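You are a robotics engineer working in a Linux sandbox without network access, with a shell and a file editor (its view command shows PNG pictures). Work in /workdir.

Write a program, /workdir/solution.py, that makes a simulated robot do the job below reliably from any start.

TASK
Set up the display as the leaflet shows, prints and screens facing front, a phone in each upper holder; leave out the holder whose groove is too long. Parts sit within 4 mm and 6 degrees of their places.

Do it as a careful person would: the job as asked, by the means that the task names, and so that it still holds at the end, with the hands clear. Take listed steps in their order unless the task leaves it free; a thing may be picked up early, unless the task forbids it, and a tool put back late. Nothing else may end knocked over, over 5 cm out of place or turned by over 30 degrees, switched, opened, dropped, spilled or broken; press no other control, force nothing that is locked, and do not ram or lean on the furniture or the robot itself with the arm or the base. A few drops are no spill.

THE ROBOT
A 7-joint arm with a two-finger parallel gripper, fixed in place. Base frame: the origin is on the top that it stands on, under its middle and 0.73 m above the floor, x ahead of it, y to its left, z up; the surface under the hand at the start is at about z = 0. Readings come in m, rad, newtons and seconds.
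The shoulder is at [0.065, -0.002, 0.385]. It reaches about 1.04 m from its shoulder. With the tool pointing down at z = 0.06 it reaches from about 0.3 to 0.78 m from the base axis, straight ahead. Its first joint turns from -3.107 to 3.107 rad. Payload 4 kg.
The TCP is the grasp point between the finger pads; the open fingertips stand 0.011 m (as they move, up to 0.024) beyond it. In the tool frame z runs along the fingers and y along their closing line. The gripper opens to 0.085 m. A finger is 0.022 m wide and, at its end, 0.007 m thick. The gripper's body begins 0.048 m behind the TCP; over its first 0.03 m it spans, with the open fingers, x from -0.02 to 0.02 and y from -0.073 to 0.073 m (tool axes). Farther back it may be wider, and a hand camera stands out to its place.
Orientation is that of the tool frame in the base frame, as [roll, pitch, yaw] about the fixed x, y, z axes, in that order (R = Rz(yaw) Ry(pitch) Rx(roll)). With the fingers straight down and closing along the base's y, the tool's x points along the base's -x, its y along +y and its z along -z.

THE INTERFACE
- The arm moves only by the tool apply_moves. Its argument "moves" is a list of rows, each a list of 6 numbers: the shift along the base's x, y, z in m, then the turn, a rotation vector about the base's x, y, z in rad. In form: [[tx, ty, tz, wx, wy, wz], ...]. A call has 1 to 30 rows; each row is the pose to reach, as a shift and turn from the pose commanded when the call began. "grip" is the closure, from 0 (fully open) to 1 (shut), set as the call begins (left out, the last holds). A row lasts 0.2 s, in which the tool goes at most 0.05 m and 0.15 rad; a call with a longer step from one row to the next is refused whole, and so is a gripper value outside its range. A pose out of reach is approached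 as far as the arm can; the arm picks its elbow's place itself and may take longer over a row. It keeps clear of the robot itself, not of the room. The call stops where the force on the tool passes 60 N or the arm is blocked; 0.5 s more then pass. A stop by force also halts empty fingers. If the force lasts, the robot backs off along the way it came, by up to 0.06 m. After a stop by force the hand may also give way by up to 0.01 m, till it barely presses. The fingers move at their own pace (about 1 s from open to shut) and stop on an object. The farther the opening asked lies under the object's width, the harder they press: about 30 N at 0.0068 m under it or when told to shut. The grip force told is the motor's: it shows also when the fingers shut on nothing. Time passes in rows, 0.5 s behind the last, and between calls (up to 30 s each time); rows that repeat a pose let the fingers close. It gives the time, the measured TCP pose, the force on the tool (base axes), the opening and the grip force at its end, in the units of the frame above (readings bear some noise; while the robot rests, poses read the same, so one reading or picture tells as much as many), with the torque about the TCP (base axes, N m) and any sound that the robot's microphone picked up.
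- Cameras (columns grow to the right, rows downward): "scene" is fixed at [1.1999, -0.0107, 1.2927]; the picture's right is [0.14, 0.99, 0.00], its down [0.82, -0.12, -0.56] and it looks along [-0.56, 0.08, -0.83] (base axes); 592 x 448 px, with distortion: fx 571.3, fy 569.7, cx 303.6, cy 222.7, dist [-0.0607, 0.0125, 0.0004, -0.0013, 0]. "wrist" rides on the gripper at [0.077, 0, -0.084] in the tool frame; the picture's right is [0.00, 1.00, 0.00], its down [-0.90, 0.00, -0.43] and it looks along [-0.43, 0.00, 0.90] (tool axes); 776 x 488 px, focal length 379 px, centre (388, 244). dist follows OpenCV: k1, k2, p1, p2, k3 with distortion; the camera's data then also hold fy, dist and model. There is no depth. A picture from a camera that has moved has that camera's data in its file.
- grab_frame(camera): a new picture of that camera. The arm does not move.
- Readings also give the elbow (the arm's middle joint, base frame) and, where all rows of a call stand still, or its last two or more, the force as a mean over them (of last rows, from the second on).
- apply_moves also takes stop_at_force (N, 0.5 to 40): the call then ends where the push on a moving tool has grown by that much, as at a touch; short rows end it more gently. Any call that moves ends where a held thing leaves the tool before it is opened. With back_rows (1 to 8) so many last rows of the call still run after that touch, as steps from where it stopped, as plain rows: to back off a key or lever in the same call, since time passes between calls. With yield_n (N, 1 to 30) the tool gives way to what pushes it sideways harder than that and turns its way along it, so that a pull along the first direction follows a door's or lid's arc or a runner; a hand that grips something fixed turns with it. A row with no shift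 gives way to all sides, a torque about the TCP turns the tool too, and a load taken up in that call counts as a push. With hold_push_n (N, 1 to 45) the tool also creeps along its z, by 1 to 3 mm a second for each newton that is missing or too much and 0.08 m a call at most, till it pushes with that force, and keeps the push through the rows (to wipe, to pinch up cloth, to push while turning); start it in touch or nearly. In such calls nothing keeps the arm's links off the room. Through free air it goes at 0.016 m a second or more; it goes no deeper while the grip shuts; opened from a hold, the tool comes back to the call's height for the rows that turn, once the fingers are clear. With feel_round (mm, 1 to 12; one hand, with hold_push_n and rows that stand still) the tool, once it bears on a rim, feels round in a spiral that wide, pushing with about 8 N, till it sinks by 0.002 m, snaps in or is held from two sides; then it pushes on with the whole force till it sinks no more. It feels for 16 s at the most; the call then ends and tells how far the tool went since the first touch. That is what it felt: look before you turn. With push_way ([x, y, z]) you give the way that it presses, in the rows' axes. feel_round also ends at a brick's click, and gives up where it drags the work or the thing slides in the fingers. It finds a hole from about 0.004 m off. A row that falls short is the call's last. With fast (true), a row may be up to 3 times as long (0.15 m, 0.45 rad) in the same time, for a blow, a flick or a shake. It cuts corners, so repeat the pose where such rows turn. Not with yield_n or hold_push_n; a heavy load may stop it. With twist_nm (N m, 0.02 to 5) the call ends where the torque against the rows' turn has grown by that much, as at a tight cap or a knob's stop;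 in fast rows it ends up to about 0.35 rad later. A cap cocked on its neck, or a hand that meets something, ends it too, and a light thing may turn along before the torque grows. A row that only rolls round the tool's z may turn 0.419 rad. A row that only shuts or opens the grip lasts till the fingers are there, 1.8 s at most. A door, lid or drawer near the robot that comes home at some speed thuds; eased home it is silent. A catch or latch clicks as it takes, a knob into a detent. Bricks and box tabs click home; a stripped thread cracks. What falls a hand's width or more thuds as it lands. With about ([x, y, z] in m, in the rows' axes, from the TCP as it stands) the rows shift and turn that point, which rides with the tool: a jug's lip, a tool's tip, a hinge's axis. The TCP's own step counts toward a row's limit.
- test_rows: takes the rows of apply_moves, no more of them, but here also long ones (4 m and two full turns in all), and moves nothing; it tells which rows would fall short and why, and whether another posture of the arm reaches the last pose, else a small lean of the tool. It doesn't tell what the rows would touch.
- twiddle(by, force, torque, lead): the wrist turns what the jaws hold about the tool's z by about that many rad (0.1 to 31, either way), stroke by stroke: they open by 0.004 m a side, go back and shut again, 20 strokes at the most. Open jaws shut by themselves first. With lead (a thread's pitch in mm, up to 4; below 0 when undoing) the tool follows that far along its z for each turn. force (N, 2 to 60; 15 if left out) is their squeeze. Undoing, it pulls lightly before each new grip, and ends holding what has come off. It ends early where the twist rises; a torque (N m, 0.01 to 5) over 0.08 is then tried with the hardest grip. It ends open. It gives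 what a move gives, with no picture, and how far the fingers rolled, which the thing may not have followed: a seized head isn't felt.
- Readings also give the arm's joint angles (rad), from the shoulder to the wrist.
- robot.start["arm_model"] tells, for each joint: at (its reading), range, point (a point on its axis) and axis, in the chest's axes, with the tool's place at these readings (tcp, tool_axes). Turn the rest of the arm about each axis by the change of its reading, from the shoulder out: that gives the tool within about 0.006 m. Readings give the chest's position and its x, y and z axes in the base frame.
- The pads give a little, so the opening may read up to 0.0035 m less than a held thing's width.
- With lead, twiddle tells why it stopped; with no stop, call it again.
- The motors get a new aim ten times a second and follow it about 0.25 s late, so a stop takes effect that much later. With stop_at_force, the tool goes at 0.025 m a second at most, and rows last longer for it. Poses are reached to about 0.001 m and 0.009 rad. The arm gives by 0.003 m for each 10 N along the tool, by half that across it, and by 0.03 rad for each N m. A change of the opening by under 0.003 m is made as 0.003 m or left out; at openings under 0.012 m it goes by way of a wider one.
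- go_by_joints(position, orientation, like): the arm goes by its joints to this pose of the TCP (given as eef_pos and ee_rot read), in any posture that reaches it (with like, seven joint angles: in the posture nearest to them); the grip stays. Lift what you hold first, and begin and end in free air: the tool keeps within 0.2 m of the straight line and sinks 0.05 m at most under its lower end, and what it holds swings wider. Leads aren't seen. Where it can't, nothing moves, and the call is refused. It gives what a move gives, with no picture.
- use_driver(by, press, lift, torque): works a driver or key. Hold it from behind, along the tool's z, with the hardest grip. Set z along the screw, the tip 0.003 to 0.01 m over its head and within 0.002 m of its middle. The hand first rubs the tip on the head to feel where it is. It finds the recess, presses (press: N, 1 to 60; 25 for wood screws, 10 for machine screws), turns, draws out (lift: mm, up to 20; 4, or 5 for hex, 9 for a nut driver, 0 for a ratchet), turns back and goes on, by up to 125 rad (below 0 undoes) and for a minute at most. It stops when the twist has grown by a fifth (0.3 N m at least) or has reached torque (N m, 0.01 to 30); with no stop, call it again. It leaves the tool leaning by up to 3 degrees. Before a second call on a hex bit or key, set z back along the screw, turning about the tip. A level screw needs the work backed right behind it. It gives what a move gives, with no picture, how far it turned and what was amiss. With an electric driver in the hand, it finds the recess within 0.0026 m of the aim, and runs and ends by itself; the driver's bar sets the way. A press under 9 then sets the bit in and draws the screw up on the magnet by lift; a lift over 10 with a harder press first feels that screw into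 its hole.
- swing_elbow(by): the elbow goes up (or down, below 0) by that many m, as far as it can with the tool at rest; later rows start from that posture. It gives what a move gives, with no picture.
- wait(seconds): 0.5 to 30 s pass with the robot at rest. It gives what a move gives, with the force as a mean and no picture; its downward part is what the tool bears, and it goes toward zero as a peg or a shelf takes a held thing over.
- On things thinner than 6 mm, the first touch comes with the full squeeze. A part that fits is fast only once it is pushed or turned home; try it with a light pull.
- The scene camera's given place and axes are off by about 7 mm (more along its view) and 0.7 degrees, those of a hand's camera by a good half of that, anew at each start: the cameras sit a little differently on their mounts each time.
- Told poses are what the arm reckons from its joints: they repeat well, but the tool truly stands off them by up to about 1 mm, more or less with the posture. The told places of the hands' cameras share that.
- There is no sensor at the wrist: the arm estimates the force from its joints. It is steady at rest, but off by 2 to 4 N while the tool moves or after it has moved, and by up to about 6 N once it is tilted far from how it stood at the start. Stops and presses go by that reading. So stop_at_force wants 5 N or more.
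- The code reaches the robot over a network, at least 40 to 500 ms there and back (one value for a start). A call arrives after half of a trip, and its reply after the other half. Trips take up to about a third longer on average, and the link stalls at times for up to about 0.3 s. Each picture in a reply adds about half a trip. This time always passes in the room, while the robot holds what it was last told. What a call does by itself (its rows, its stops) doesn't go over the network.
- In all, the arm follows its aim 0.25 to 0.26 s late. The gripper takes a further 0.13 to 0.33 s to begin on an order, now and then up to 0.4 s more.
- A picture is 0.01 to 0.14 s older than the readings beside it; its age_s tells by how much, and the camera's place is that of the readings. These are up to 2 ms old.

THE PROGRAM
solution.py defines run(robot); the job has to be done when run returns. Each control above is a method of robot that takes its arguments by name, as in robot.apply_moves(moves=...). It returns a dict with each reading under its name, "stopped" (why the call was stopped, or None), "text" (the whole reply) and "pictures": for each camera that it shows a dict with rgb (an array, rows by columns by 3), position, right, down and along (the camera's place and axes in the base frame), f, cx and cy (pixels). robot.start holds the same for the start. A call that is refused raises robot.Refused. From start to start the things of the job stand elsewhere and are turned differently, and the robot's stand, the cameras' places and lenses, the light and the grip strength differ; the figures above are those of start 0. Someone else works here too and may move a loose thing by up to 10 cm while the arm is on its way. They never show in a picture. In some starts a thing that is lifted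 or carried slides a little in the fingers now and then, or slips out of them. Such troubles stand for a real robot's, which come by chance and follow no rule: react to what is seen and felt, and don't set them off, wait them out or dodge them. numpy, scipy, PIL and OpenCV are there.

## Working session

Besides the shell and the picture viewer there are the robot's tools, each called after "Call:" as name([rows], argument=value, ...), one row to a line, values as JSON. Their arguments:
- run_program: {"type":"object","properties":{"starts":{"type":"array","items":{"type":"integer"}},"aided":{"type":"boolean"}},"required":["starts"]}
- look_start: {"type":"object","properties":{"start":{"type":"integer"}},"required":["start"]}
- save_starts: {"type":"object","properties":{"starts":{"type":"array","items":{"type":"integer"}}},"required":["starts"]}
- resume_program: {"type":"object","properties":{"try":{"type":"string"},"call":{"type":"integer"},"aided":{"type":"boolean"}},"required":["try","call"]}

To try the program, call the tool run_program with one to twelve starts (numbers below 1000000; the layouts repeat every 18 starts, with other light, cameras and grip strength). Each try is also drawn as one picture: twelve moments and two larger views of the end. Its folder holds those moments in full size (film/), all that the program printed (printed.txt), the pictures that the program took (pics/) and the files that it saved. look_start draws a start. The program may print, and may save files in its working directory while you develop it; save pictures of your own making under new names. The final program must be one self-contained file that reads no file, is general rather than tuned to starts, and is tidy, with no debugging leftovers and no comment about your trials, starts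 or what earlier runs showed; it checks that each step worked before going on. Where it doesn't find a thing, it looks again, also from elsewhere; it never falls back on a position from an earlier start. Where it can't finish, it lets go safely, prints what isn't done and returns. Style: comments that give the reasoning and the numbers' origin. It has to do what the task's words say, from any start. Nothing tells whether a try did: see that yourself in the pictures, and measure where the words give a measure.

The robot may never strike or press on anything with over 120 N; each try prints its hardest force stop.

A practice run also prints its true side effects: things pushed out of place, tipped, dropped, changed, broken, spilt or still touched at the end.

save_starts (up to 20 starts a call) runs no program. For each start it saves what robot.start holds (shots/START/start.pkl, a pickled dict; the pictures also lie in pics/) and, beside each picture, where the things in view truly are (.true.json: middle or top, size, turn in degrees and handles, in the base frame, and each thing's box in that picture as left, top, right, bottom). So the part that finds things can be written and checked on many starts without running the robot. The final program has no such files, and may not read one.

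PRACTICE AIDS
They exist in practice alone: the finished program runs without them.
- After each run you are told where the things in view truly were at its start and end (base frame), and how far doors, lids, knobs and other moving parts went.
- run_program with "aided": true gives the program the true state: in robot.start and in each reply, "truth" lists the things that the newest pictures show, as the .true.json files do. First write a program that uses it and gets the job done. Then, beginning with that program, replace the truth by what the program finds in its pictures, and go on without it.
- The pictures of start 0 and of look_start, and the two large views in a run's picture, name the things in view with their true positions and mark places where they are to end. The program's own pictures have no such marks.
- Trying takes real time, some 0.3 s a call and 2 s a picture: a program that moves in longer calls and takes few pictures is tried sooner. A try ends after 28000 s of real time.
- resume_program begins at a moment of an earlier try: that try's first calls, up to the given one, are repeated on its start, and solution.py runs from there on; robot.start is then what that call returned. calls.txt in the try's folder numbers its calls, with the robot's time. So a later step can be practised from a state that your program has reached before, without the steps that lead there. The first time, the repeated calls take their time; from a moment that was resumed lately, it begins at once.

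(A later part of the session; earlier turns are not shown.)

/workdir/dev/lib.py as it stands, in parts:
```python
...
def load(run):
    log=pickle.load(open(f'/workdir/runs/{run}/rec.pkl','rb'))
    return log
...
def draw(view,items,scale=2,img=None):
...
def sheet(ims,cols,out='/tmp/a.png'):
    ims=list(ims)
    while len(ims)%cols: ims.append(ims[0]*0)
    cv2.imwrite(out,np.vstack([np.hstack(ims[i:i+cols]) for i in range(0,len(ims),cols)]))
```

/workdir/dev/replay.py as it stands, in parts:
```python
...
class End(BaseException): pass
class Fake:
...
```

Call:
run_program(starts=[0,1,2,4,5,7], aided=true)

```text
start 0: the program ran to its end; ended at 543 s after 304 calls; force stops 0; side effects: fair phone plum is still touched; picture: runs/015_start0/film.png
truly, at the start (base frame, m): display riser middle [0.454, -0.013, 0.057], turned 135.0 degrees; display riser middle [0.413, 0.028, 0.057], turned 135.0 degrees; display shelf middle [0.605, -0.022, 0.029], turned -135.0 degrees; green sign middle [0.502, 0.074, 0.062], turned 135.0 degrees; dummy phone middle [0.093, 0.327, 0.085], turned 135.0 degrees; yellow phone holder middle [0.194, 0.385, 0.033], turned 45.0 degrees; yellow name tile middle [0.626, 0.141, 0.027], turned 135.0 degrees; dummy phone middle [0.012, 0.408, 0.085], turned 135.0 degrees; purple phone holder middle [0.208, 0.527, 0.033], turned 45.0 degrees; purple name tile middle [0.573, 0.194, 0.027], turned 135.0 degrees; white phone holder middle [0.272, 0.463, 0.033], turned 45.0 degrees; white name tile middle [0.583, 0.099, 0.027], turned 135.0 degrees; red phone holder middle [0.067, 0.513, 0.032], turned 45.0 degrees; red name tile middle [0.53, 0.152, 0.027], turned 135.0 degrees; long yellow phone holder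 middle [0.142, 0.588, 0.033], turned 45.0 degrees; display plinth middle [0.33, 0.224, 0.021], turned 135.0 degrees
truly, at the end (base frame, m): display riser middle [0.381, 0.084, 0.061], turned 135.0 degrees; display riser middle [0.19, 0.275, 0.061], turned 135.0 degrees; display shelf middle [0.286, 0.18, 0.112], turned 135.0 degrees; green sign middle [0.283, 0.177, 0.165], turned 135.0 degrees; dummy phone middle [0.329, 0.1, 0.179], turned 136.0 degrees; yellow phone holder middle [0.339, 0.111, 0.125], turned 46.0 degrees; yellow name tile middle [0.379, 0.152, 0.114], turned 135.0 degrees; dummy phone middle [0.209, 0.223, 0.255], turned 136.0 degrees; purple phone holder middle [0.217, 0.232, 0.125], turned 45.0 degrees; purple name tile middle [0.257, 0.273, 0.114], turned 135.0 degrees; white phone holder middle [0.41, 0.218, 0.048], turned 45.0 degrees; white name tile middle [0.449, 0.258, 0.037], turned 135.0 degrees; red phone holder middle [0.324, 0.302, 0.047], turned 45.0 degrees; red name tile middle [0.365, 0.343, 0.037], turned 135.0 degrees; display plinth middle [0.33, 0.224, 0.021], turned 135.0 degrees; display ware board middle [0.344, 0.238, 0.021], turned 135.0 degrees
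phone it would not go into its place

start 1: the program ran to its end; ended at 132 s after 66 calls; force stops 0; side effects: fair riser1 is still touched; picture: runs/015_start1/film.png
truly, at the start (base frame, m): display riser middle [0.383, -0.013, 0.057], turned 135.0 degrees; display riser middle [0.342, 0.028, 0.057], turned 135.0 degrees; display shelf middle [0.534, -0.022, 0.029], turned -135.0 degrees; green sign middle [0.431, 0.074, 0.062], turned 135.0 degrees; dummy phone middle [0.022, 0.327, 0.085], turned 135.0 degrees; yellow phone holder middle [0.124, 0.385, 0.033], turned 45.0 degrees; yellow name tile middle [0.555, 0.141, 0.027], turned 135.0 degrees; dummy phone middle [-0.059, 0.408, 0.085], turned 135.0 degrees; purple phone holder middle [0.138, 0.527, 0.033], turned 45.0 degrees; purple name tile middle [0.502, 0.194, 0.027], turned 135.0 degrees; white phone holder middle [0.201, 0.463, 0.033], turned 45.0 degrees; white name tile middle [0.513, 0.098, 0.027], turned 135.0 degrees; red phone holder middle [-0.004, 0.513, 0.032], turned 45.0 degrees; red name tile middle [0.46, 0.152, 0.027], turned 135.0 degrees; long yellow phone holder middle [0.072, 0.588, 0.033], turned 45.0 degrees; display plinth middle [0.259, 0.224, 0.021], turned 135.0 degrees
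truly, at the end (base frame, m): display riser middle [0.383, -0.013, 0.057], turned 135.0 degrees; display riser middle [0.123, 0.277, 0.129], turned 135.0 degrees; display shelf middle [0.534, -0.022, 0.029], turned -135.0 degrees; green sign middle [0.431, 0.074, 0.062], turned 135.0 degrees; dummy phone middle [0.022, 0.327, 0.085], turned 135.0 degrees; yellow phone holder middle [0.124, 0.385, 0.033], turned 45.0 degrees; yellow name tile middle [0.555, 0.141, 0.027], turned 135.0 degrees; dummy phone middle [-0.059, 0.408, 0.085], turned 135.0 degrees; purple phone holder middle [0.138, 0.527, 0.033], turned 45.0 degrees; purple name tile middle [0.502, 0.194, 0.027], turned 135.0 degrees; white phone holder middle [0.201, 0.463, 0.033], turned 45.0 degrees; white name tile middle [0.513, 0.098, 0.027], turned 135.0 degrees; red phone holder middle [-0.004, 0.513, 0.032], turned 45.0 degrees; red name tile middle [0.46, 0.152, 0.027], turned 135.0 degrees; display plinth middle [0.259, 0.225, 0.021], turned 135.0 degrees; display ware board middle [0.274, 0.238, 0.021], turned 135.0 degrees
riser it would not go into its place

start 2: the program ran to its end; ended at 156 s after 66 calls; force stops 0; side effects: fair riser1 is still touched; picture: runs/015_start2/film.png
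truly, at the start (base frame, m): display riser middle [0.489, -0.048, 0.057], turned 135.0 degrees; display riser middle [0.448, -0.007, 0.057], turned 135.0 degrees; display shelf middle [0.64, -0.057, 0.029], turned -135.0 degrees; green sign middle [0.537, 0.038, 0.062], turned 135.0 degrees; dummy phone middle [0.129, 0.291, 0.085], turned 135.0 degrees; yellow phone holder middle [0.232, 0.345, 0.033], turned -125.0 degrees; yellow name tile middle [0.661, 0.105, 0.027], turned 135.0 degrees; dummy phone middle [0.047, 0.373, 0.085], turned 135.0 degrees; purple phone holder middle [0.244, 0.492, 0.033], turned 45.0 degrees; purple name tile middle [0.608, 0.158, 0.027], turned 135.0 degrees; white phone holder middle [0.308, 0.428, 0.033], turned 45.0 degrees; white name tile middle [0.619, 0.063, 0.027], turned 135.0 degrees; red phone holder middle [0.098, 0.465, 0.032], turned -20.0 degrees; red name tile middle [0.566, 0.116, 0.027], turned 135.0 degrees; display plinth middle [0.366, 0.189, 0.021], turned 135.0 degrees; display ware board middle [0.38, 0.203, 0.021], turned 135.0 degrees
truly, at the end (base frame, m): display riser middle [0.489, -0.048, 0.057], turned 135.0 degrees; display riser middle [0.226, 0.243, 0.133], turned 135.0 degrees; display shelf middle [0.64, -0.057, 0.029], turned -135.0 degrees; green sign middle [0.537, 0.038, 0.062], turned 135.0 degrees; dummy phone middle [0.129, 0.291, 0.085], turned 135.0 degrees; yellow phone holder middle [0.232, 0.345, 0.033], turned -125.0 degrees; yellow name tile middle [0.661, 0.105, 0.027], turned 135.0 degrees; dummy phone middle [0.047, 0.373, 0.085], turned 135.0 degrees; purple phone holder middle [0.244, 0.492, 0.033], turned 45.0 degrees; purple name tile middle [0.608, 0.158, 0.027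], turned 135.0 degrees; white phone holder middle [0.308, 0.428, 0.033], turned 45.0 degrees; white name tile middle [0.619, 0.063, 0.027], turned 135.0 degrees; red phone holder middle [0.098, 0.465, 0.032], turned -20.0 degrees; red name tile middle [0.566, 0.116, 0.027], turned 135.0 degrees; display plinth middle [0.365, 0.189, 0.021], turned 135.0 degrees; display ware board middle [0.38, 0.203, 0.021], turned 135.0 degrees
riser it would not go into its place

start 4: the program ran to its end; ended at 164 s after 84 calls; force stops 0; side effects: fair riser0 is still touched; picture: runs/015_start4/film.png
truly, at the start (base frame, m): display riser middle [0.212, -0.33, 0.057], turned 90.0 degrees; display riser middle [0.212, -0.272, 0.057], turned 90.0 degrees; display shelf middle [0.339, -0.496, 0.029], turned 21.0 degrees; green sign middle [0.307, -0.303, 0.062], turned 90.0 degrees; dummy phone middle [0.197, 0.165, 0.085], turned 90.0 degrees; yellow phone holder middle [0.31, 0.135, 0.033], turned 0.0 degrees; yellow name tile middle [0.442, -0.343, 0.027], turned 90.0 degrees; dummy phone middle [0.197, 0.28, 0.085], turned 90.0 degrees; purple phone holder middle [0.391, 0.217, 0.033], turned -11.0 degrees; purple name tile middle [0.442, -0.268, 0.027], turned 90.0 degrees; white phone holder middle [0.42, 0.135, 0.033], turned 0.0 degrees; white name tile middle [0.382, -0.343, 0.027], turned 90.0 degrees; red phone holder middle [0.297, 0.316, 0.032], turned -46.0 degrees; red name tile middle [0.382, -0.268, 0.027], turned 90.0 degrees; display plinth middle [0.292, -0.075, 0.021], turned 90.0 degrees; display ware board middle [0.312, -0.075, 0.021], turned 90.0 degrees
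truly, at the end (base frame, m): display riser middle [0.223, -0.21, 0.129], turned 91.0 degrees; display riser middle [0.229, 0.059, 0.062], turned 90.0 degrees; display shelf middle [0.339, -0.496, 0.029], turned 21.0 degrees; green sign middle [0.307, -0.303, 0.062], turned 90.0 degrees; dummy phone middle [0.197, 0.165, 0.085], turned 90.0 degrees; yellow phone holder middle [0.31, 0.135, 0.033], turned 0.0 degrees; yellow name tile middle [0.442, -0.343, 0.027], turned 90.0 degrees; dummy phone middle [0.197, 0.28, 0.085], turned 90.0 degrees; purple phone holder middle [0.391, 0.217, 0.033], turned -11.0 degrees; purple name tile middle [0.442, -0.268, 0.027], turned 90.0 degrees; white phone holder middle [0.42, 0.135, 0.033], turned 0.0 degrees; white name tile middle [0.382, -0.343, 0.027], turned 90.0 degrees; red phone holder middle [0.297, 0.316, 0.032], turned -46.0 degrees; red name tile middle [0.382, -0.268, 0.027], turned 90.0 degrees; display plinth middle [0.292, -0.076, 0.021], turned 90.0 degrees; display ware board middle [0.312, -0.075, 0.021], turned 90.0 degrees
riser it would not go into its place

start 5: the program ran to its end; ended at 143 s after 69 calls; force stops 0; side effects: fair riser1 is still touched; picture: runs/015_start5/film.png
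truly, at the start (base frame, m): display riser middle [0.212, -0.28, 0.057], turned 90.0 degrees; display riser middle [0.212, -0.222, 0.057], turned 90.0 degrees; display shelf middle [0.312, -0.393, 0.029], turned 180.0 degrees; green sign middle [0.307, -0.253, 0.062], turned 90.0 degrees; dummy phone middle [0.197, 0.215, 0.085], turned 90.0 degrees; yellow phone holder middle [0.31, 0.185, 0.033], turned 0.0 degrees; yellow name tile middle [0.442, -0.293, 0.027], turned 90.0 degrees; dummy phone middle [0.197, 0.33, 0.085], turned 90.0 degrees; purple phone holder middle [0.42, 0.275, 0.033], turned 0.0 degrees; purple name tile middle [0.442, -0.218, 0.027], turned 90.0 degrees; white phone holder middle [0.42, 0.185, 0.033], turned 0.0 degrees; white name tile middle [0.382, -0.293, 0.027], turned 90.0 degrees; red phone holder middle [0.304, 0.376, 0.032], turned -92.0 degrees; red name tile middle [0.382, -0.218, 0.027], turned 90.0 degrees; long yellow phone holder middle [0.417, 0.365, 0.033], turned 0.0 degrees; display plinth middle [0.292, -0.025, 0.021], turned 90.0 degrees
truly, at the end (base frame, m): display riser middle [0.212, -0.28, 0.057], turned 90.0 degrees; display riser middle [0.231, 0.112, 0.128], turned 90.0 degrees; display shelf middle [0.312, -0.393, 0.029], turned 180.0 degrees; green sign middle [0.307, -0.253, 0.062], turned 90.0 degrees; dummy phone middle [0.197, 0.215, 0.085], turned 90.0 degrees; yellow phone holder middle [0.31, 0.185, 0.033], turned 0.0 degrees; yellow name tile middle [0.442, -0.293, 0.027], turned 90.0 degrees; dummy phone middle [0.197, 0.33, 0.085], turned 90.0 degrees; purple phone holder middle [0.42, 0.275, 0.033], turned 0.0 degrees; purple name tile middle [0.442, -0.218, 0.027], turned 90.0 degrees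; white phone holder middle [0.42, 0.185, 0.033], turned 0.0 degrees; white name tile middle [0.382, -0.293, 0.027], turned 90.0 degrees; red phone holder middle [0.304, 0.376, 0.032], turned -92.0 degrees; red name tile middle [0.382, -0.218, 0.027], turned 90.0 degrees; display plinth middle [0.292, -0.025, 0.021], turned 90.0 degrees; display ware board middle [0.312, -0.025, 0.021], turned 90.0 degrees
riser it would not go into its place

start 7: the program ran to its end; ended at 155 s after 84 calls; force stops 0; side effects: fair riser0 is still touched; picture: runs/015_start7/film.png
truly, at the start (base frame, m): display riser middle [0.454, -0.013, 0.057], turned 135.0 degrees; display riser middle [0.413, 0.028, 0.057], turned 135.0 degrees; display shelf middle [0.605, -0.022, 0.029], turned -135.0 degrees; green sign middle [0.502, 0.074, 0.062], turned 135.0 degrees; dummy phone middle [0.093, 0.327, 0.085], turned 135.0 degrees; yellow phone holder middle [0.194, 0.385, 0.033], turned 45.0 degrees; yellow name tile middle [0.626, 0.141, 0.027], turned 135.0 degrees; dummy phone middle [0.012, 0.408, 0.085], turned 135.0 degrees; purple phone holder middle [0.204, 0.504, 0.033], turned -128.0 degrees; purple name tile middle [0.573, 0.194, 0.027], turned 135.0 degrees; white phone holder middle [0.272, 0.463, 0.033], turned 45.0 degrees; white name tile middle [0.583, 0.099, 0.027], turned 135.0 degrees; red phone holder middle [0.072, 0.495, 0.032], turned 31.0 degrees; red name tile middle [0.53, 0.152, 0.027], turned 135.0 degrees; long yellow phone holder middle [0.142, 0.588, 0.033], turned 45.0 degrees; display plinth middle [0.33, 0.224, 0.021], turned 135.0 degrees
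truly, at the end (base frame, m): display riser middle [0.381, 0.085, 0.129], turned 135.0 degrees; display riser middle [0.19, 0.275, 0.062], turned 135.0 degrees; display shelf middle [0.605, -0.022, 0.029], turned -135.0 degrees; green sign middle [0.502, 0.074, 0.062], turned 135.0 degrees; dummy phone middle [0.093, 0.327, 0.085], turned 135.0 degrees; yellow phone holder middle [0.194, 0.385, 0.033], turned 45.0 degrees; yellow name tile middle [0.626, 0.141, 0.027], turned 135.0 degrees; dummy phone middle [0.012, 0.408, 0.085], turned 135.0 degrees; purple phone holder middle [0.204, 0.504, 0.033], turned -128.0 degrees; purple name tile middle [0.573, 0.194, 0.027], turned 135.0 degrees; white phone holder middle [0.272, 0.463, 0.033], turned 45.0 degrees; white name tile middle [0.583, 0.099, 0.027], turned 135.0 degrees; red phone holder middle [0.072, 0.495, 0.032], turned 31.0 degrees; red name tile middle [0.53, 0.152, 0.027], turned 135.0 degrees; display plinth middle [0.33, 0.224, 0.021], turned 135.0 degrees; display ware board middle [0.344, 0.238, 0.021], turned 135.0 degrees
riser it would not go into its place
```

```bash
cd /workdir/runs; for s in 1 2 4 5 7; do echo == $s; grep -E "mount|held|fit plinth|down|rests" 015_start$s/notes.txt | awk '/down/{n++; if(n>7) next} !/down/{n=0} {print}' | cut -c1-100; done
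```

```text
== 1
15 mount [-2.39 2.23 -8.55 -0.17 0.22 -0.08] [259.6 224.7 12.0 -0.01 0.00 135.1] [0.97 1.00 1.12]
33 held riser [-1.28 0.26 0.37 0.00 -2.44 0.03] 0.79 119
35 held riser [-0.04 0.07 0.21 -0.27 0.03 -0.05] 0.81 224
35 fit plinth [0.07 0.43 -0.28 -0.01 -0.01 -0.02] 0.93 240
37 down [0.00 0.00 0.00] [-0.16 -0.20 10.5] [-0.20 0.17 -0.11] [1.40 -0.20 -0.50] True
39 down [0.20 0.40 0.00] [-0.30 0.18 10.8] [0.32 0.17 -0.11] [1.50 -0.10 -0.20] True
41 down [0.60 0.00 0.00] [-0.08 0.07 10.1] [-0.37 -0.06 0.22] [2.40 0.00 -0.90] True
43 down [0.60 0.00 0.00] [1.84 0.12 14.9] [0.43 -0.46 0.36] [1.30 0.20 -1.30] True
45 down [0.60 0.00 0.00] [0.35 0.01 10.2] [-0.20 0.06 -0.23] [0.70 -1.00 0.30] True
47 down [0.20 -0.80 0.00] [0.13 -0.72 9.93] [-0.48 0.06 -0.12] [0.90 -0.90 -0.60] True
49 down [0.20 0.80 0.00] [-0.09 0.54 10.1] [0.32 0.17 -0.06] [1.40 -0.10 -0.80] True
== 2
15 mount [-0.56 -0.57 -4.25 0.10 0.14 -0.13] [364.6 188.4 12.0 -0.00 0.00 135.0] [0.97 1.00 1.11]
33 held riser [-0.88 0.02 0.13 0.19 -2.84 0.49] 0.80 126
35 held riser [0.02 -0.01 1.14 -0.37 1.07 -0.14] 0.84 252
35 fit plinth [-0.40 -0.27 0.65 0.09 0.01 -0.01] 0.93 237
37 down [0.00 0.00 0.00] [-0.29 -0.51 9.51] [-0.31 0.11 0.11] [-2.10 0.40 1.00] True
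39 down [0.20 0.20 0.00] [-0.51 1.08 8.82] [0.21 0.11 0.11] [-1.80 0.90 0.70] True
41 down [0.20 0.20 0.00] [-0.02 0.21 8.51] [-0.08 0.23 -0.17] [-0.50 0.70 1.70] True
43 down [0.60 -0.20 0.00] [1.37 -0.69 12.6] [0.09 -0.29 -0.09] [-1.80 1.70 -1.10] True
45 down [0.60 0.00 0.00] [-0.05 0.14 9.11] [-0.14 -0.18 -0.08] [-0.40 0.60 1.70] True
47 down [0.60 -0.20 0.00] [-0.05 -0.49 9.22] [0.09 0.40 0.25] [-0.60 0.20 0.60] True
49 down [0.80 0.20 0.00] [0.44 0.57 9.01] [-0.02 -0.12 -0.02] [0.60 0.90 0.50] True
== 4
15 mount [-1.01 0.72 3.82 -0.32 0.00 -0.21] [291.9 -74.7 12.0 0.00 -0.00 90.1] [0.98 1.00 1.07]
33 held riser [-0.98 0.05 0.26 0.22 -1.98 0.20] 0.80 128
35 held riser [1.20 0.04 -0.16 0.02 1.68 -0.15] 0.86 264
35 fit plinth [-0.36 0.15 0.11 0.03 -0.04 0.04] 0.97 160
37 down [0.00 0.00 0.00] [0.18 -0.18 -0.35] [0.32 0.02 0.00] [0.70 -1.00 2.20] True
41 rests riser [0.13 0.97 -0.98 0.53 -0.05 -0.01]
51 held riser [3.09 0.03 0.29 0.15 -1.67 0.50] 0.44 125
53 held riser [0.12 0.05 0.24 0.24 1.96 0.16] 0.53 254
53 fit plinth [0.01 0.27 -0.22 -0.03 0.03 -0.01] 0.96 217
55 down [0.00 0.00 0.00] [-0.14 -1.44 18.6] [0.00 -0.11 0.26] [2.20 -0.20 0.00] True
57 down [0.00 0.00 0.00] [0.31 -2.33 14.9] [-0.22 -0.22 0.13] [1.40 -0.90 0.90] True
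59 down [0.00 0.00 0.00] [0.61 -0.73 14.1] [-0.22 -0.22 0.13] [0.30 -1.80 1.20] True
61 down [0.00 0.20 0.00] [0.20 0.63 12.7] [0.52 0.01 -0.07] [1.30 -1.30 1.60] True
63 down [-0.20 -0.20 0.00] [-0.05 -0.86 11.6] [-0.17 -0.11 -0.14] [0.10 -0.30 2.00] True
65 down [-0.20 0.00 0.00] [-0.07 0.91 12.1] [-0.11 0.06 -0.07] [0.80 0.90 2.80] True
67 down [-0.20 0.00 0.00] [-0.43 -0.53 11.8] [-0.22 -0.28 -0.11] [1.40 -0.20 1.10] True
== 5
17 mount [2.17 3.37 -7.18 0.11 -0.54 -0.42] [293.1 -25.0 12.0 -0.01 0.00 89.8] [0.99 1.00 1.05]
36 held riser [-1.27 0.41 0.22 0.10 -2.22 0.06] 0.72 120
38 held riser [0.65 -0.03 -0.50 -0.09 2.62 -0.01] 0.84 238
38 fit plinth [-0.21 0.38 -0.04 -0.00 -0.04 0.02] 0.93 160
40 down [0.00 0.00 0.00] [0.05 -0.21 12.6] [-0.12 -0.06 -0.31] [-0.50 -2.00 -0.40] True
42 down [0.00 0.40 0.00] [-0.53 0.98 11.3] [-0.12 -0.11 0.36] [-0.90 -1.20 -1.30] True
44 down [0.20 0.40 0.00] [0.22 1.49 8.21] [0.51 0.50 -0.00] [-0.40 -3.80 -0.60] True
46 down [0.20 0.40 0.00] [0.00 -0.99 6.35] [-0.18 -0.28 0.02] [-0.30 -2.20 -1.20] True
48 down [0.20 0.40 0.00] [0.26 0.37 4.45] [-0.30 0.22 0.02] [0.90 -3.70 0.60] True
50 down [-0.60 0.00 0.00] [0.06 0.08 4.56] [-0.12 -0.33 0.12] [2.30 -1.10 1.20] True
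52 down [-0.80 -0.20 0.00] [-0.60 0.29 4.30] [0.51 0.06 -0.38] [0.60 -1.80 -0.70] True
== 7
15 mount [0.77 0.15 5.46 0.10 0.09 -0.26] [330.0 224.6 12.0 -0.00 -0.01 135.0] [0.97 1.00 1.12]
33 held riser [0.46 -0.06 0.27 -0.02 0.05 0.03] 0.73 135
35 held riser [0.47 0.00 0.05 0.00 -0.43 -0.10] 0.79 270
35 fit plinth [0.07 0.41 -0.46 -0.03 0.00 -0.03] 0.97 223
37 down [0.00 0.00 0.00] [0.17 0.11 0.26] [0.32 -0.02 0.26] [0.00 0.00 1.20] True
41 rests riser [0.21 0.90 -0.10 0.17 -0.05 -0.06]
51 held riser [-0.77 -0.05 0.00 0.18 -1.81 -0.13] 0.75 130
53 held riser [0.30 0.03 -0.00 0.08 0.76 0.12] 0.83 260
53 fit plinth [-0.30 -0.02 0.08 -0.05 0.03 0.07] 0.95 233
55 down [0.00 0.00 0.00] [-0.36 0.10 11.4] [-0.35 0.14 -0.10] [-1.10 -2.10 2.50] True
57 down [0.40 0.00 0.00] [0.65 0.71 11.3] [0.45 -0.09 -0.21] [-0.30 -2.20 2.10] True
59 down [0.20 -0.40 0.00] [-0.07 -1.05 10.3] [-0.52 0.08 0.30] [-0.90 -0.20 -0.30] True
61 down [0.40 -0.20 0.00] [0.50 -1.22 10.2] [0.17 -0.09 0.25] [-1.20 -2.30 1.60] True
63 down [0.40 -0.20 0.00] [0.58 0.83 9.08] [0.17 -0.09 -0.15] [-2.00 -0.70 0.00] True
65 down [0.40 -0.20 0.00] [0.15 0.55 7.68] [0.17 -0.09 -0.15] [-0.80 -1.10 2.80] True
67 down [0.40 -0.20 0.00] [0.28 -1.09 7.47] [-0.18 0.08 0.24] [-2.20 -1.00 2.60] True
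```

```bash
cd /workdir/dev; cat > t14.py <<'E'
from replay import *
ims=[]
for run,calls in (('015_start1',(33,)),('015_start2',(33,)),('015_start4',(51,)),('015_start5',(36,))):
    f=Fake(load(run)); sol.CALLS[0]=lambda:f.i
    def show(t,items,views):
        if f.i in calls and 'held' in t:
            v=views[-1]; p,w=items[0]; s=2.0
            raw=cv2.resize(v.raw[:,:,::-1].copy(),None,fx=s,fy=s,interpolation=cv2.INTER_CUBIC)
            im=draw(v,[(p.shape,w,(0,255,0))],s)
            ims.extend([raw[:900,690:880],im[:900,690:880]])
        if f.i>max(calls): raise End()
    sol.SHOW[0]=show
    try: sol.run(f)
    except End: pass
sheet(ims,8)
E
python3 t14.py
```

```text
(no output)
```

View /tmp/a.png

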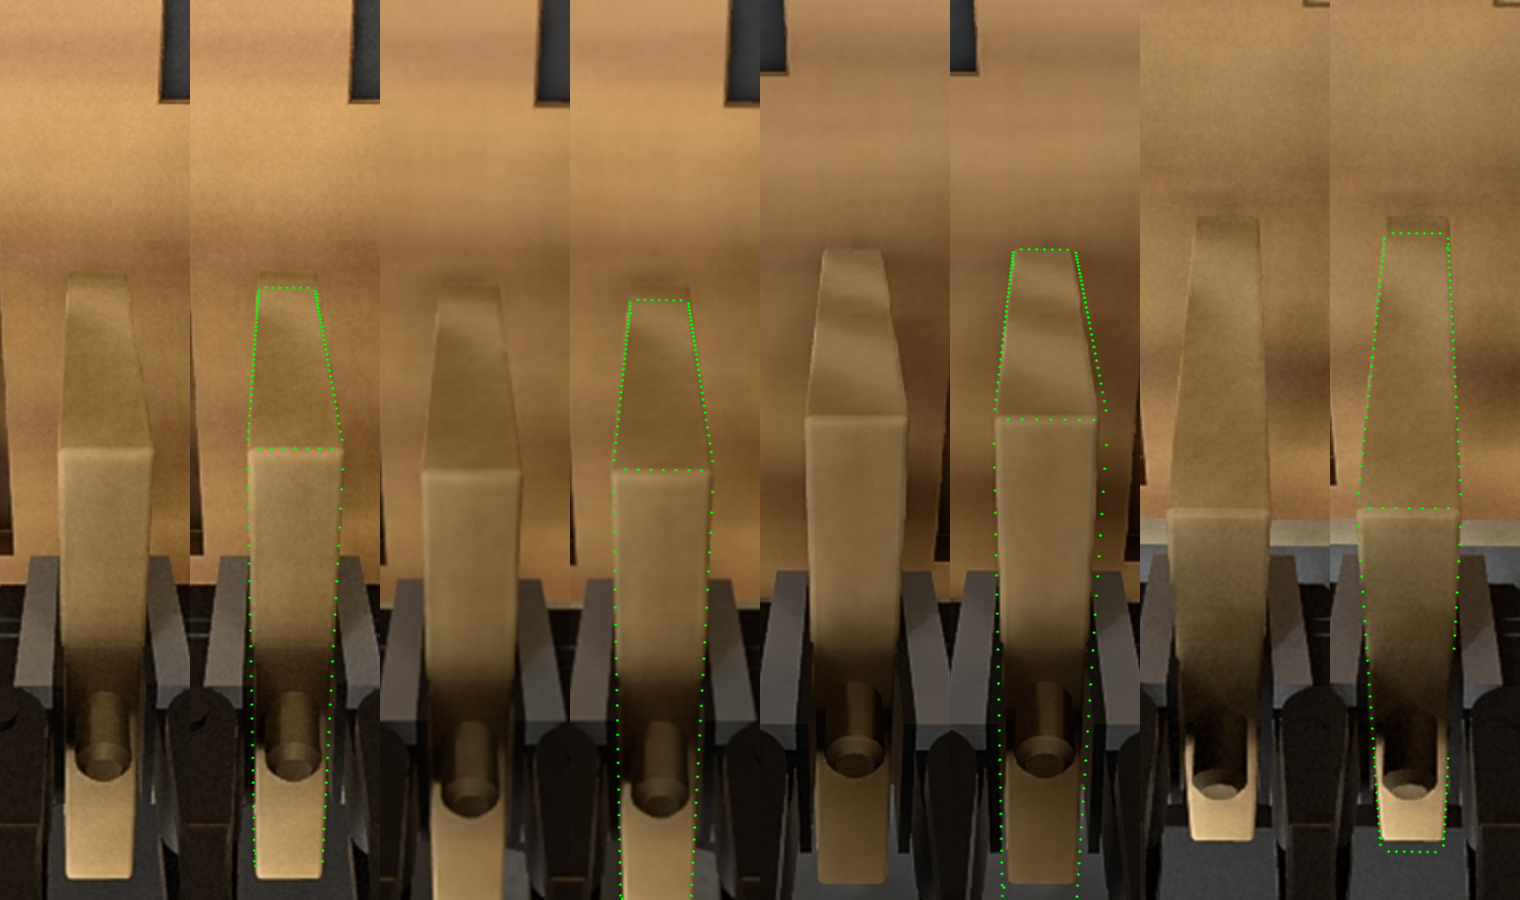

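```bash
cd /workdir/dev; python3 events.py 015_start{0,1,2,4,5,7} | cut -c1-170; grep -vE "gripped|holder (yellow|purple|white|red)" ../runs/015_start0/notes.txt | sed -n '22,200p' | awk '/down/{n++; if(n>4) next} !/down/{n=0} {print}' | cut -c1-110 | grep -E "held|down|rests|grasp"
```

```text
== 015_start0 305
  91 IN HAND green sign [-4.2  0.  -0.1] w 85.2 z 165.0 tilt 0 5
  169 IN HAND red phone holder [ 0.6 -0.7  2. ] w 64.7 z 47.0 tilt 4 0
  257 IN HAND dummy phone [-2.8 -0.6  6. ] w 76.4 z 179.0 tilt 18 20
== 015_start1 67
== 015_start2 67
== 015_start4 85
  50 IN HAND display riser [ 1.  -0.5  8.1] w 12.0 z 90.0 tilt 0 1
== 015_start5 70
== 015_start7 85
59 grasp shelf 0.00 [-0.00 -0.00 38.4] 180.00 0.00
69 held shelf [0.59 0.17 -0.29 -0.18 0.27 0.15] 0.86 205
71 held shelf [0.03 -0.00 -0.05 -0.04 0.01 -0.03] 0.87 410
73 down [0.00 0.00 0.00] [-0.05 0.37 0.56] [0.09 0.10 -0.04] [-1.50 0.00 -2.30] True
77 rests shelf [0.01 0.31 0.38 -0.01 0.09 -0.05]
77 grasp sign 0.00 [-0.00 -0.00 84.5] -90.00 0.00
86 held sign [0.71 0.12 -0.19 -0.08 -0.04 -0.11] 0.92 272
88 held sign [-0.07 0.05 0.12 0.01 0.16 0.19] 0.89 544
90 down [0.00 0.00 0.00] [0.19 -0.53 0.02] [-0.25 -0.05 -0.09] [-2.20 0.20 -0.50] True
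94 rests sign [-0.15 2.38 -1.64 1.11 0.75 0.35]
94 grasp yellow holder 4.84 [-1.71 -0.68 26.7] 179.30 10.76
105 held yellow holder [-0.54 -0.38 -0.53 -0.38 1.07 0.45] 0.61 224
107 held yellow holder [0.21 -0.17 -0.33 -0.53 0.23 -0.12] 0.58 450
109 down [0.00 0.00 0.00] [0.40 -0.66 -0.36] [0.17 0.25 0.01] [-0.10 0.60 0.40] True
113 rests yellow holder [-0.25 0.44 -0.37 1.86 -1.60 0.32]
113 grasp purple holder 1.86 [0.00 20.0 26.5] -90.00 0.00
124 held purple holder [0.59 0.25 -0.77 -0.10 -0.43 0.21] 0.61 197
126 held purple holder [0.22 0.00 -0.78 -0.11 -0.94 -0.04] 0.65 396
128 down [0.00 0.00 0.00] [-0.69 0.33 1.12] [0.14 0.14 0.09] [0.90 0.50 1.30] True
132 rests purple holder [-0.32 -0.41 1.00 0.26 0.07 0.63]
132 grasp white holder 1.37 [0.00 10.0 25.5] -90.00 0.00
141 held white holder [-0.71 -0.20 0.21 -0.03 -1.04 0.23] 0.62 192
143 held white holder [-0.16 0.01 0.06 -0.13 -0.01 -0.01] 0.61 384
145 down [0.00 0.00 0.00] [0.17 -0.35 -0.11] [-0.05 0.34 0.13] [-1.10 0.90 2.40] True
149 rests white holder [-0.78 -1.09 -1.29 0.15 0.78 0.41]
149 grasp red holder 1.37 [0.00 10.0 25.5] -90.00 0.00
160 held red holder [0.95 0.64 -1.03 -0.16 -2.59 -0.31] 0.46 163
162 held red holder [0.66 -0.03 -0.94 -0.12 -1.54 0.06] 0.56 320
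164 down [0.00 0.00 0.00] [0.03 -0.53 1.54] [0.09 0.28 -0.30] [-1.40 0.40 -0.20] True
166 down [0.00 0.40 0.00] [0.35 0.38 1.80] [-0.26 -0.07 0.24] [-0.30 -0.40 0.10] True
168 down [-0.40 0.20 0.00] [-0.40 0.17 1.47] [0.43 -0.13 0.24] [-1.20 0.80 0.40] True
172 rests red holder [-0.47 -1.03 0.03 -0.16 -0.25 -0.22]
172 grasp yellow name tile 0.00 [0.00 0.00 37.0] -90.00 0.00
181 held yellow name tile [-0.63 0.17 0.17 0.03 0.60 0.05] 0.89 122
183 held yellow name tile [-0.24 0.03 0.16 0.07 0.35 0.22] 0.93 244
185 down [0.00 0.00 0.00] [-0.36 -0.10 -0.60] [-0.13 -0.12 0.11] [-1.30 0.80 1.70] True
189 rests yellow name tile [-0.61 -0.51 -0.29 -0.81 0.31 0.47]
189 grasp purple name tile 0.02 [0.00 0.00 37.0] -90.00 0.00
199 held purple name tile [-0.25 0.15 -0.26 -0.01 0.33 0.03] 0.80 122
201 held purple name tile [-0.18 0.01 -0.23 -0.01 0.97 -0.33] 0.87 244
203 down [0.00 0.00 0.00] [0.75 0.61 -0.01] [0.01 -0.03 0.22] [-2.20 0.50 0.90] True
207 rests purple name tile [0.20 0.26 -0.38 -1.38 0.05 -0.17]
207 grasp white name tile 0.00 [0.00 0.00 37.0] -90.00 0.00
217 held white name tile [-0.48 0.21 0.11 -0.01 0.37 0.07] 0.84 122
219 held white name tile [-0.20 -0.03 0.08 0.09 0.31 0.11] 0.88 244
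221 down [0.00 0.00 0.00] [0.04 -0.12 -0.30] [-0.27 0.11 0.15] [-1.40 0.70 1.10] True
225 rests white name tile [-0.26 -0.44 -0.23 -0.66 0.53 0.16]
225 grasp red name tile 2.52 [0.00 0.00 37.0] -90.00 0.00
234 held red name tile [0.38 0.18 0.13 -0.09 0.31 -0.03] 0.92 122
236 held red name tile [-0.10 -0.03 0.04 -0.11 0.29 0.07] 0.93 244
238 down [0.00 0.00 0.00] [-0.02 -0.01 -0.47] [0.03 0.07 0.06] [-2.70 0.70 -0.50] True
242 rests red name tile [-0.31 -0.60 -0.38 -1.19 0.29 0.11]
242 grasp phone 0.48 [-0.00 0.09 129.6] -90.00 12.00
252 held phone [-0.96 0.15 -0.14 0.08 0.53 -0.04] 0.57 203
254 held phone [-0.22 0.12 0.22 0.13 0.34 0.13] 0.59 406
256 down [0.00 0.00 0.00] [-0.34 -1.02 4.33] [-0.38 -0.13 0.09] [-0.70 1.50 -2.60] True
260 rests phone [-1.55 -3.09 2.76 -1.34 0.69 0.84]
260 grasp phone 1.08 [-0.00 0.14 129.6] -90.00 18.00
271 held phone [-1.43 0.09 0.08 -0.09 0.25 -0.12] 0.63 210
273 held phone [0.05 0.02 -0.14 0.07 -2.68 -0.15] 0.52 408
275 down [0.00 0.00 0.00] [0.70 0.38 13.4] [-0.06 -0.28 0.15] [-0.90 1.30 1.20] True
277 down [-0.20 0.00 0.00] [-0.53 -0.77 14.2] [-0.17 0.29 -0.22] [-1.60 1.60 0.70] True
279 down [-0.20 0.20 0.00] [-0.35 -0.34 13.6] [-0.17 -0.22 0.17] [0.10 1.10 -2.50] True
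281 down [-0.20 0.40 0.00] [-0.44 1.01 13.4] [0.40 0.19 -0.13] [-0.10 1.00 -1.50] True
```

```bash
cd /workdir/dev; python3 replay.py 015_start0 '(^(252|273|162) held|^(260|26[1-5]) fit phone|^94 fit)' 3 1.25 | tail -9
```

```text
94 fit sign [-0.35 2.92 -1.65 1.36 0.80 0.44] 0.52 234
162 held red holder [0.66 -0.03 -0.94 -0.12 -1.54 0.06] 0.56 320
252 held phone [-0.96 0.15 -0.14 0.08 0.53 -0.04] 0.57 203
260 fit phone [-1.21 -0.64 -0.96 -0.96 0.82 0.75] 0.66 162
263 fit phone [-0.89 0.92 -0.14 0.17 0.03 -0.05] 0.70 166
273 held phone [0.05 0.02 -0.14 0.07 -2.68 -0.15] 0.52 408
phone it would not go into its place
cpu 15
```

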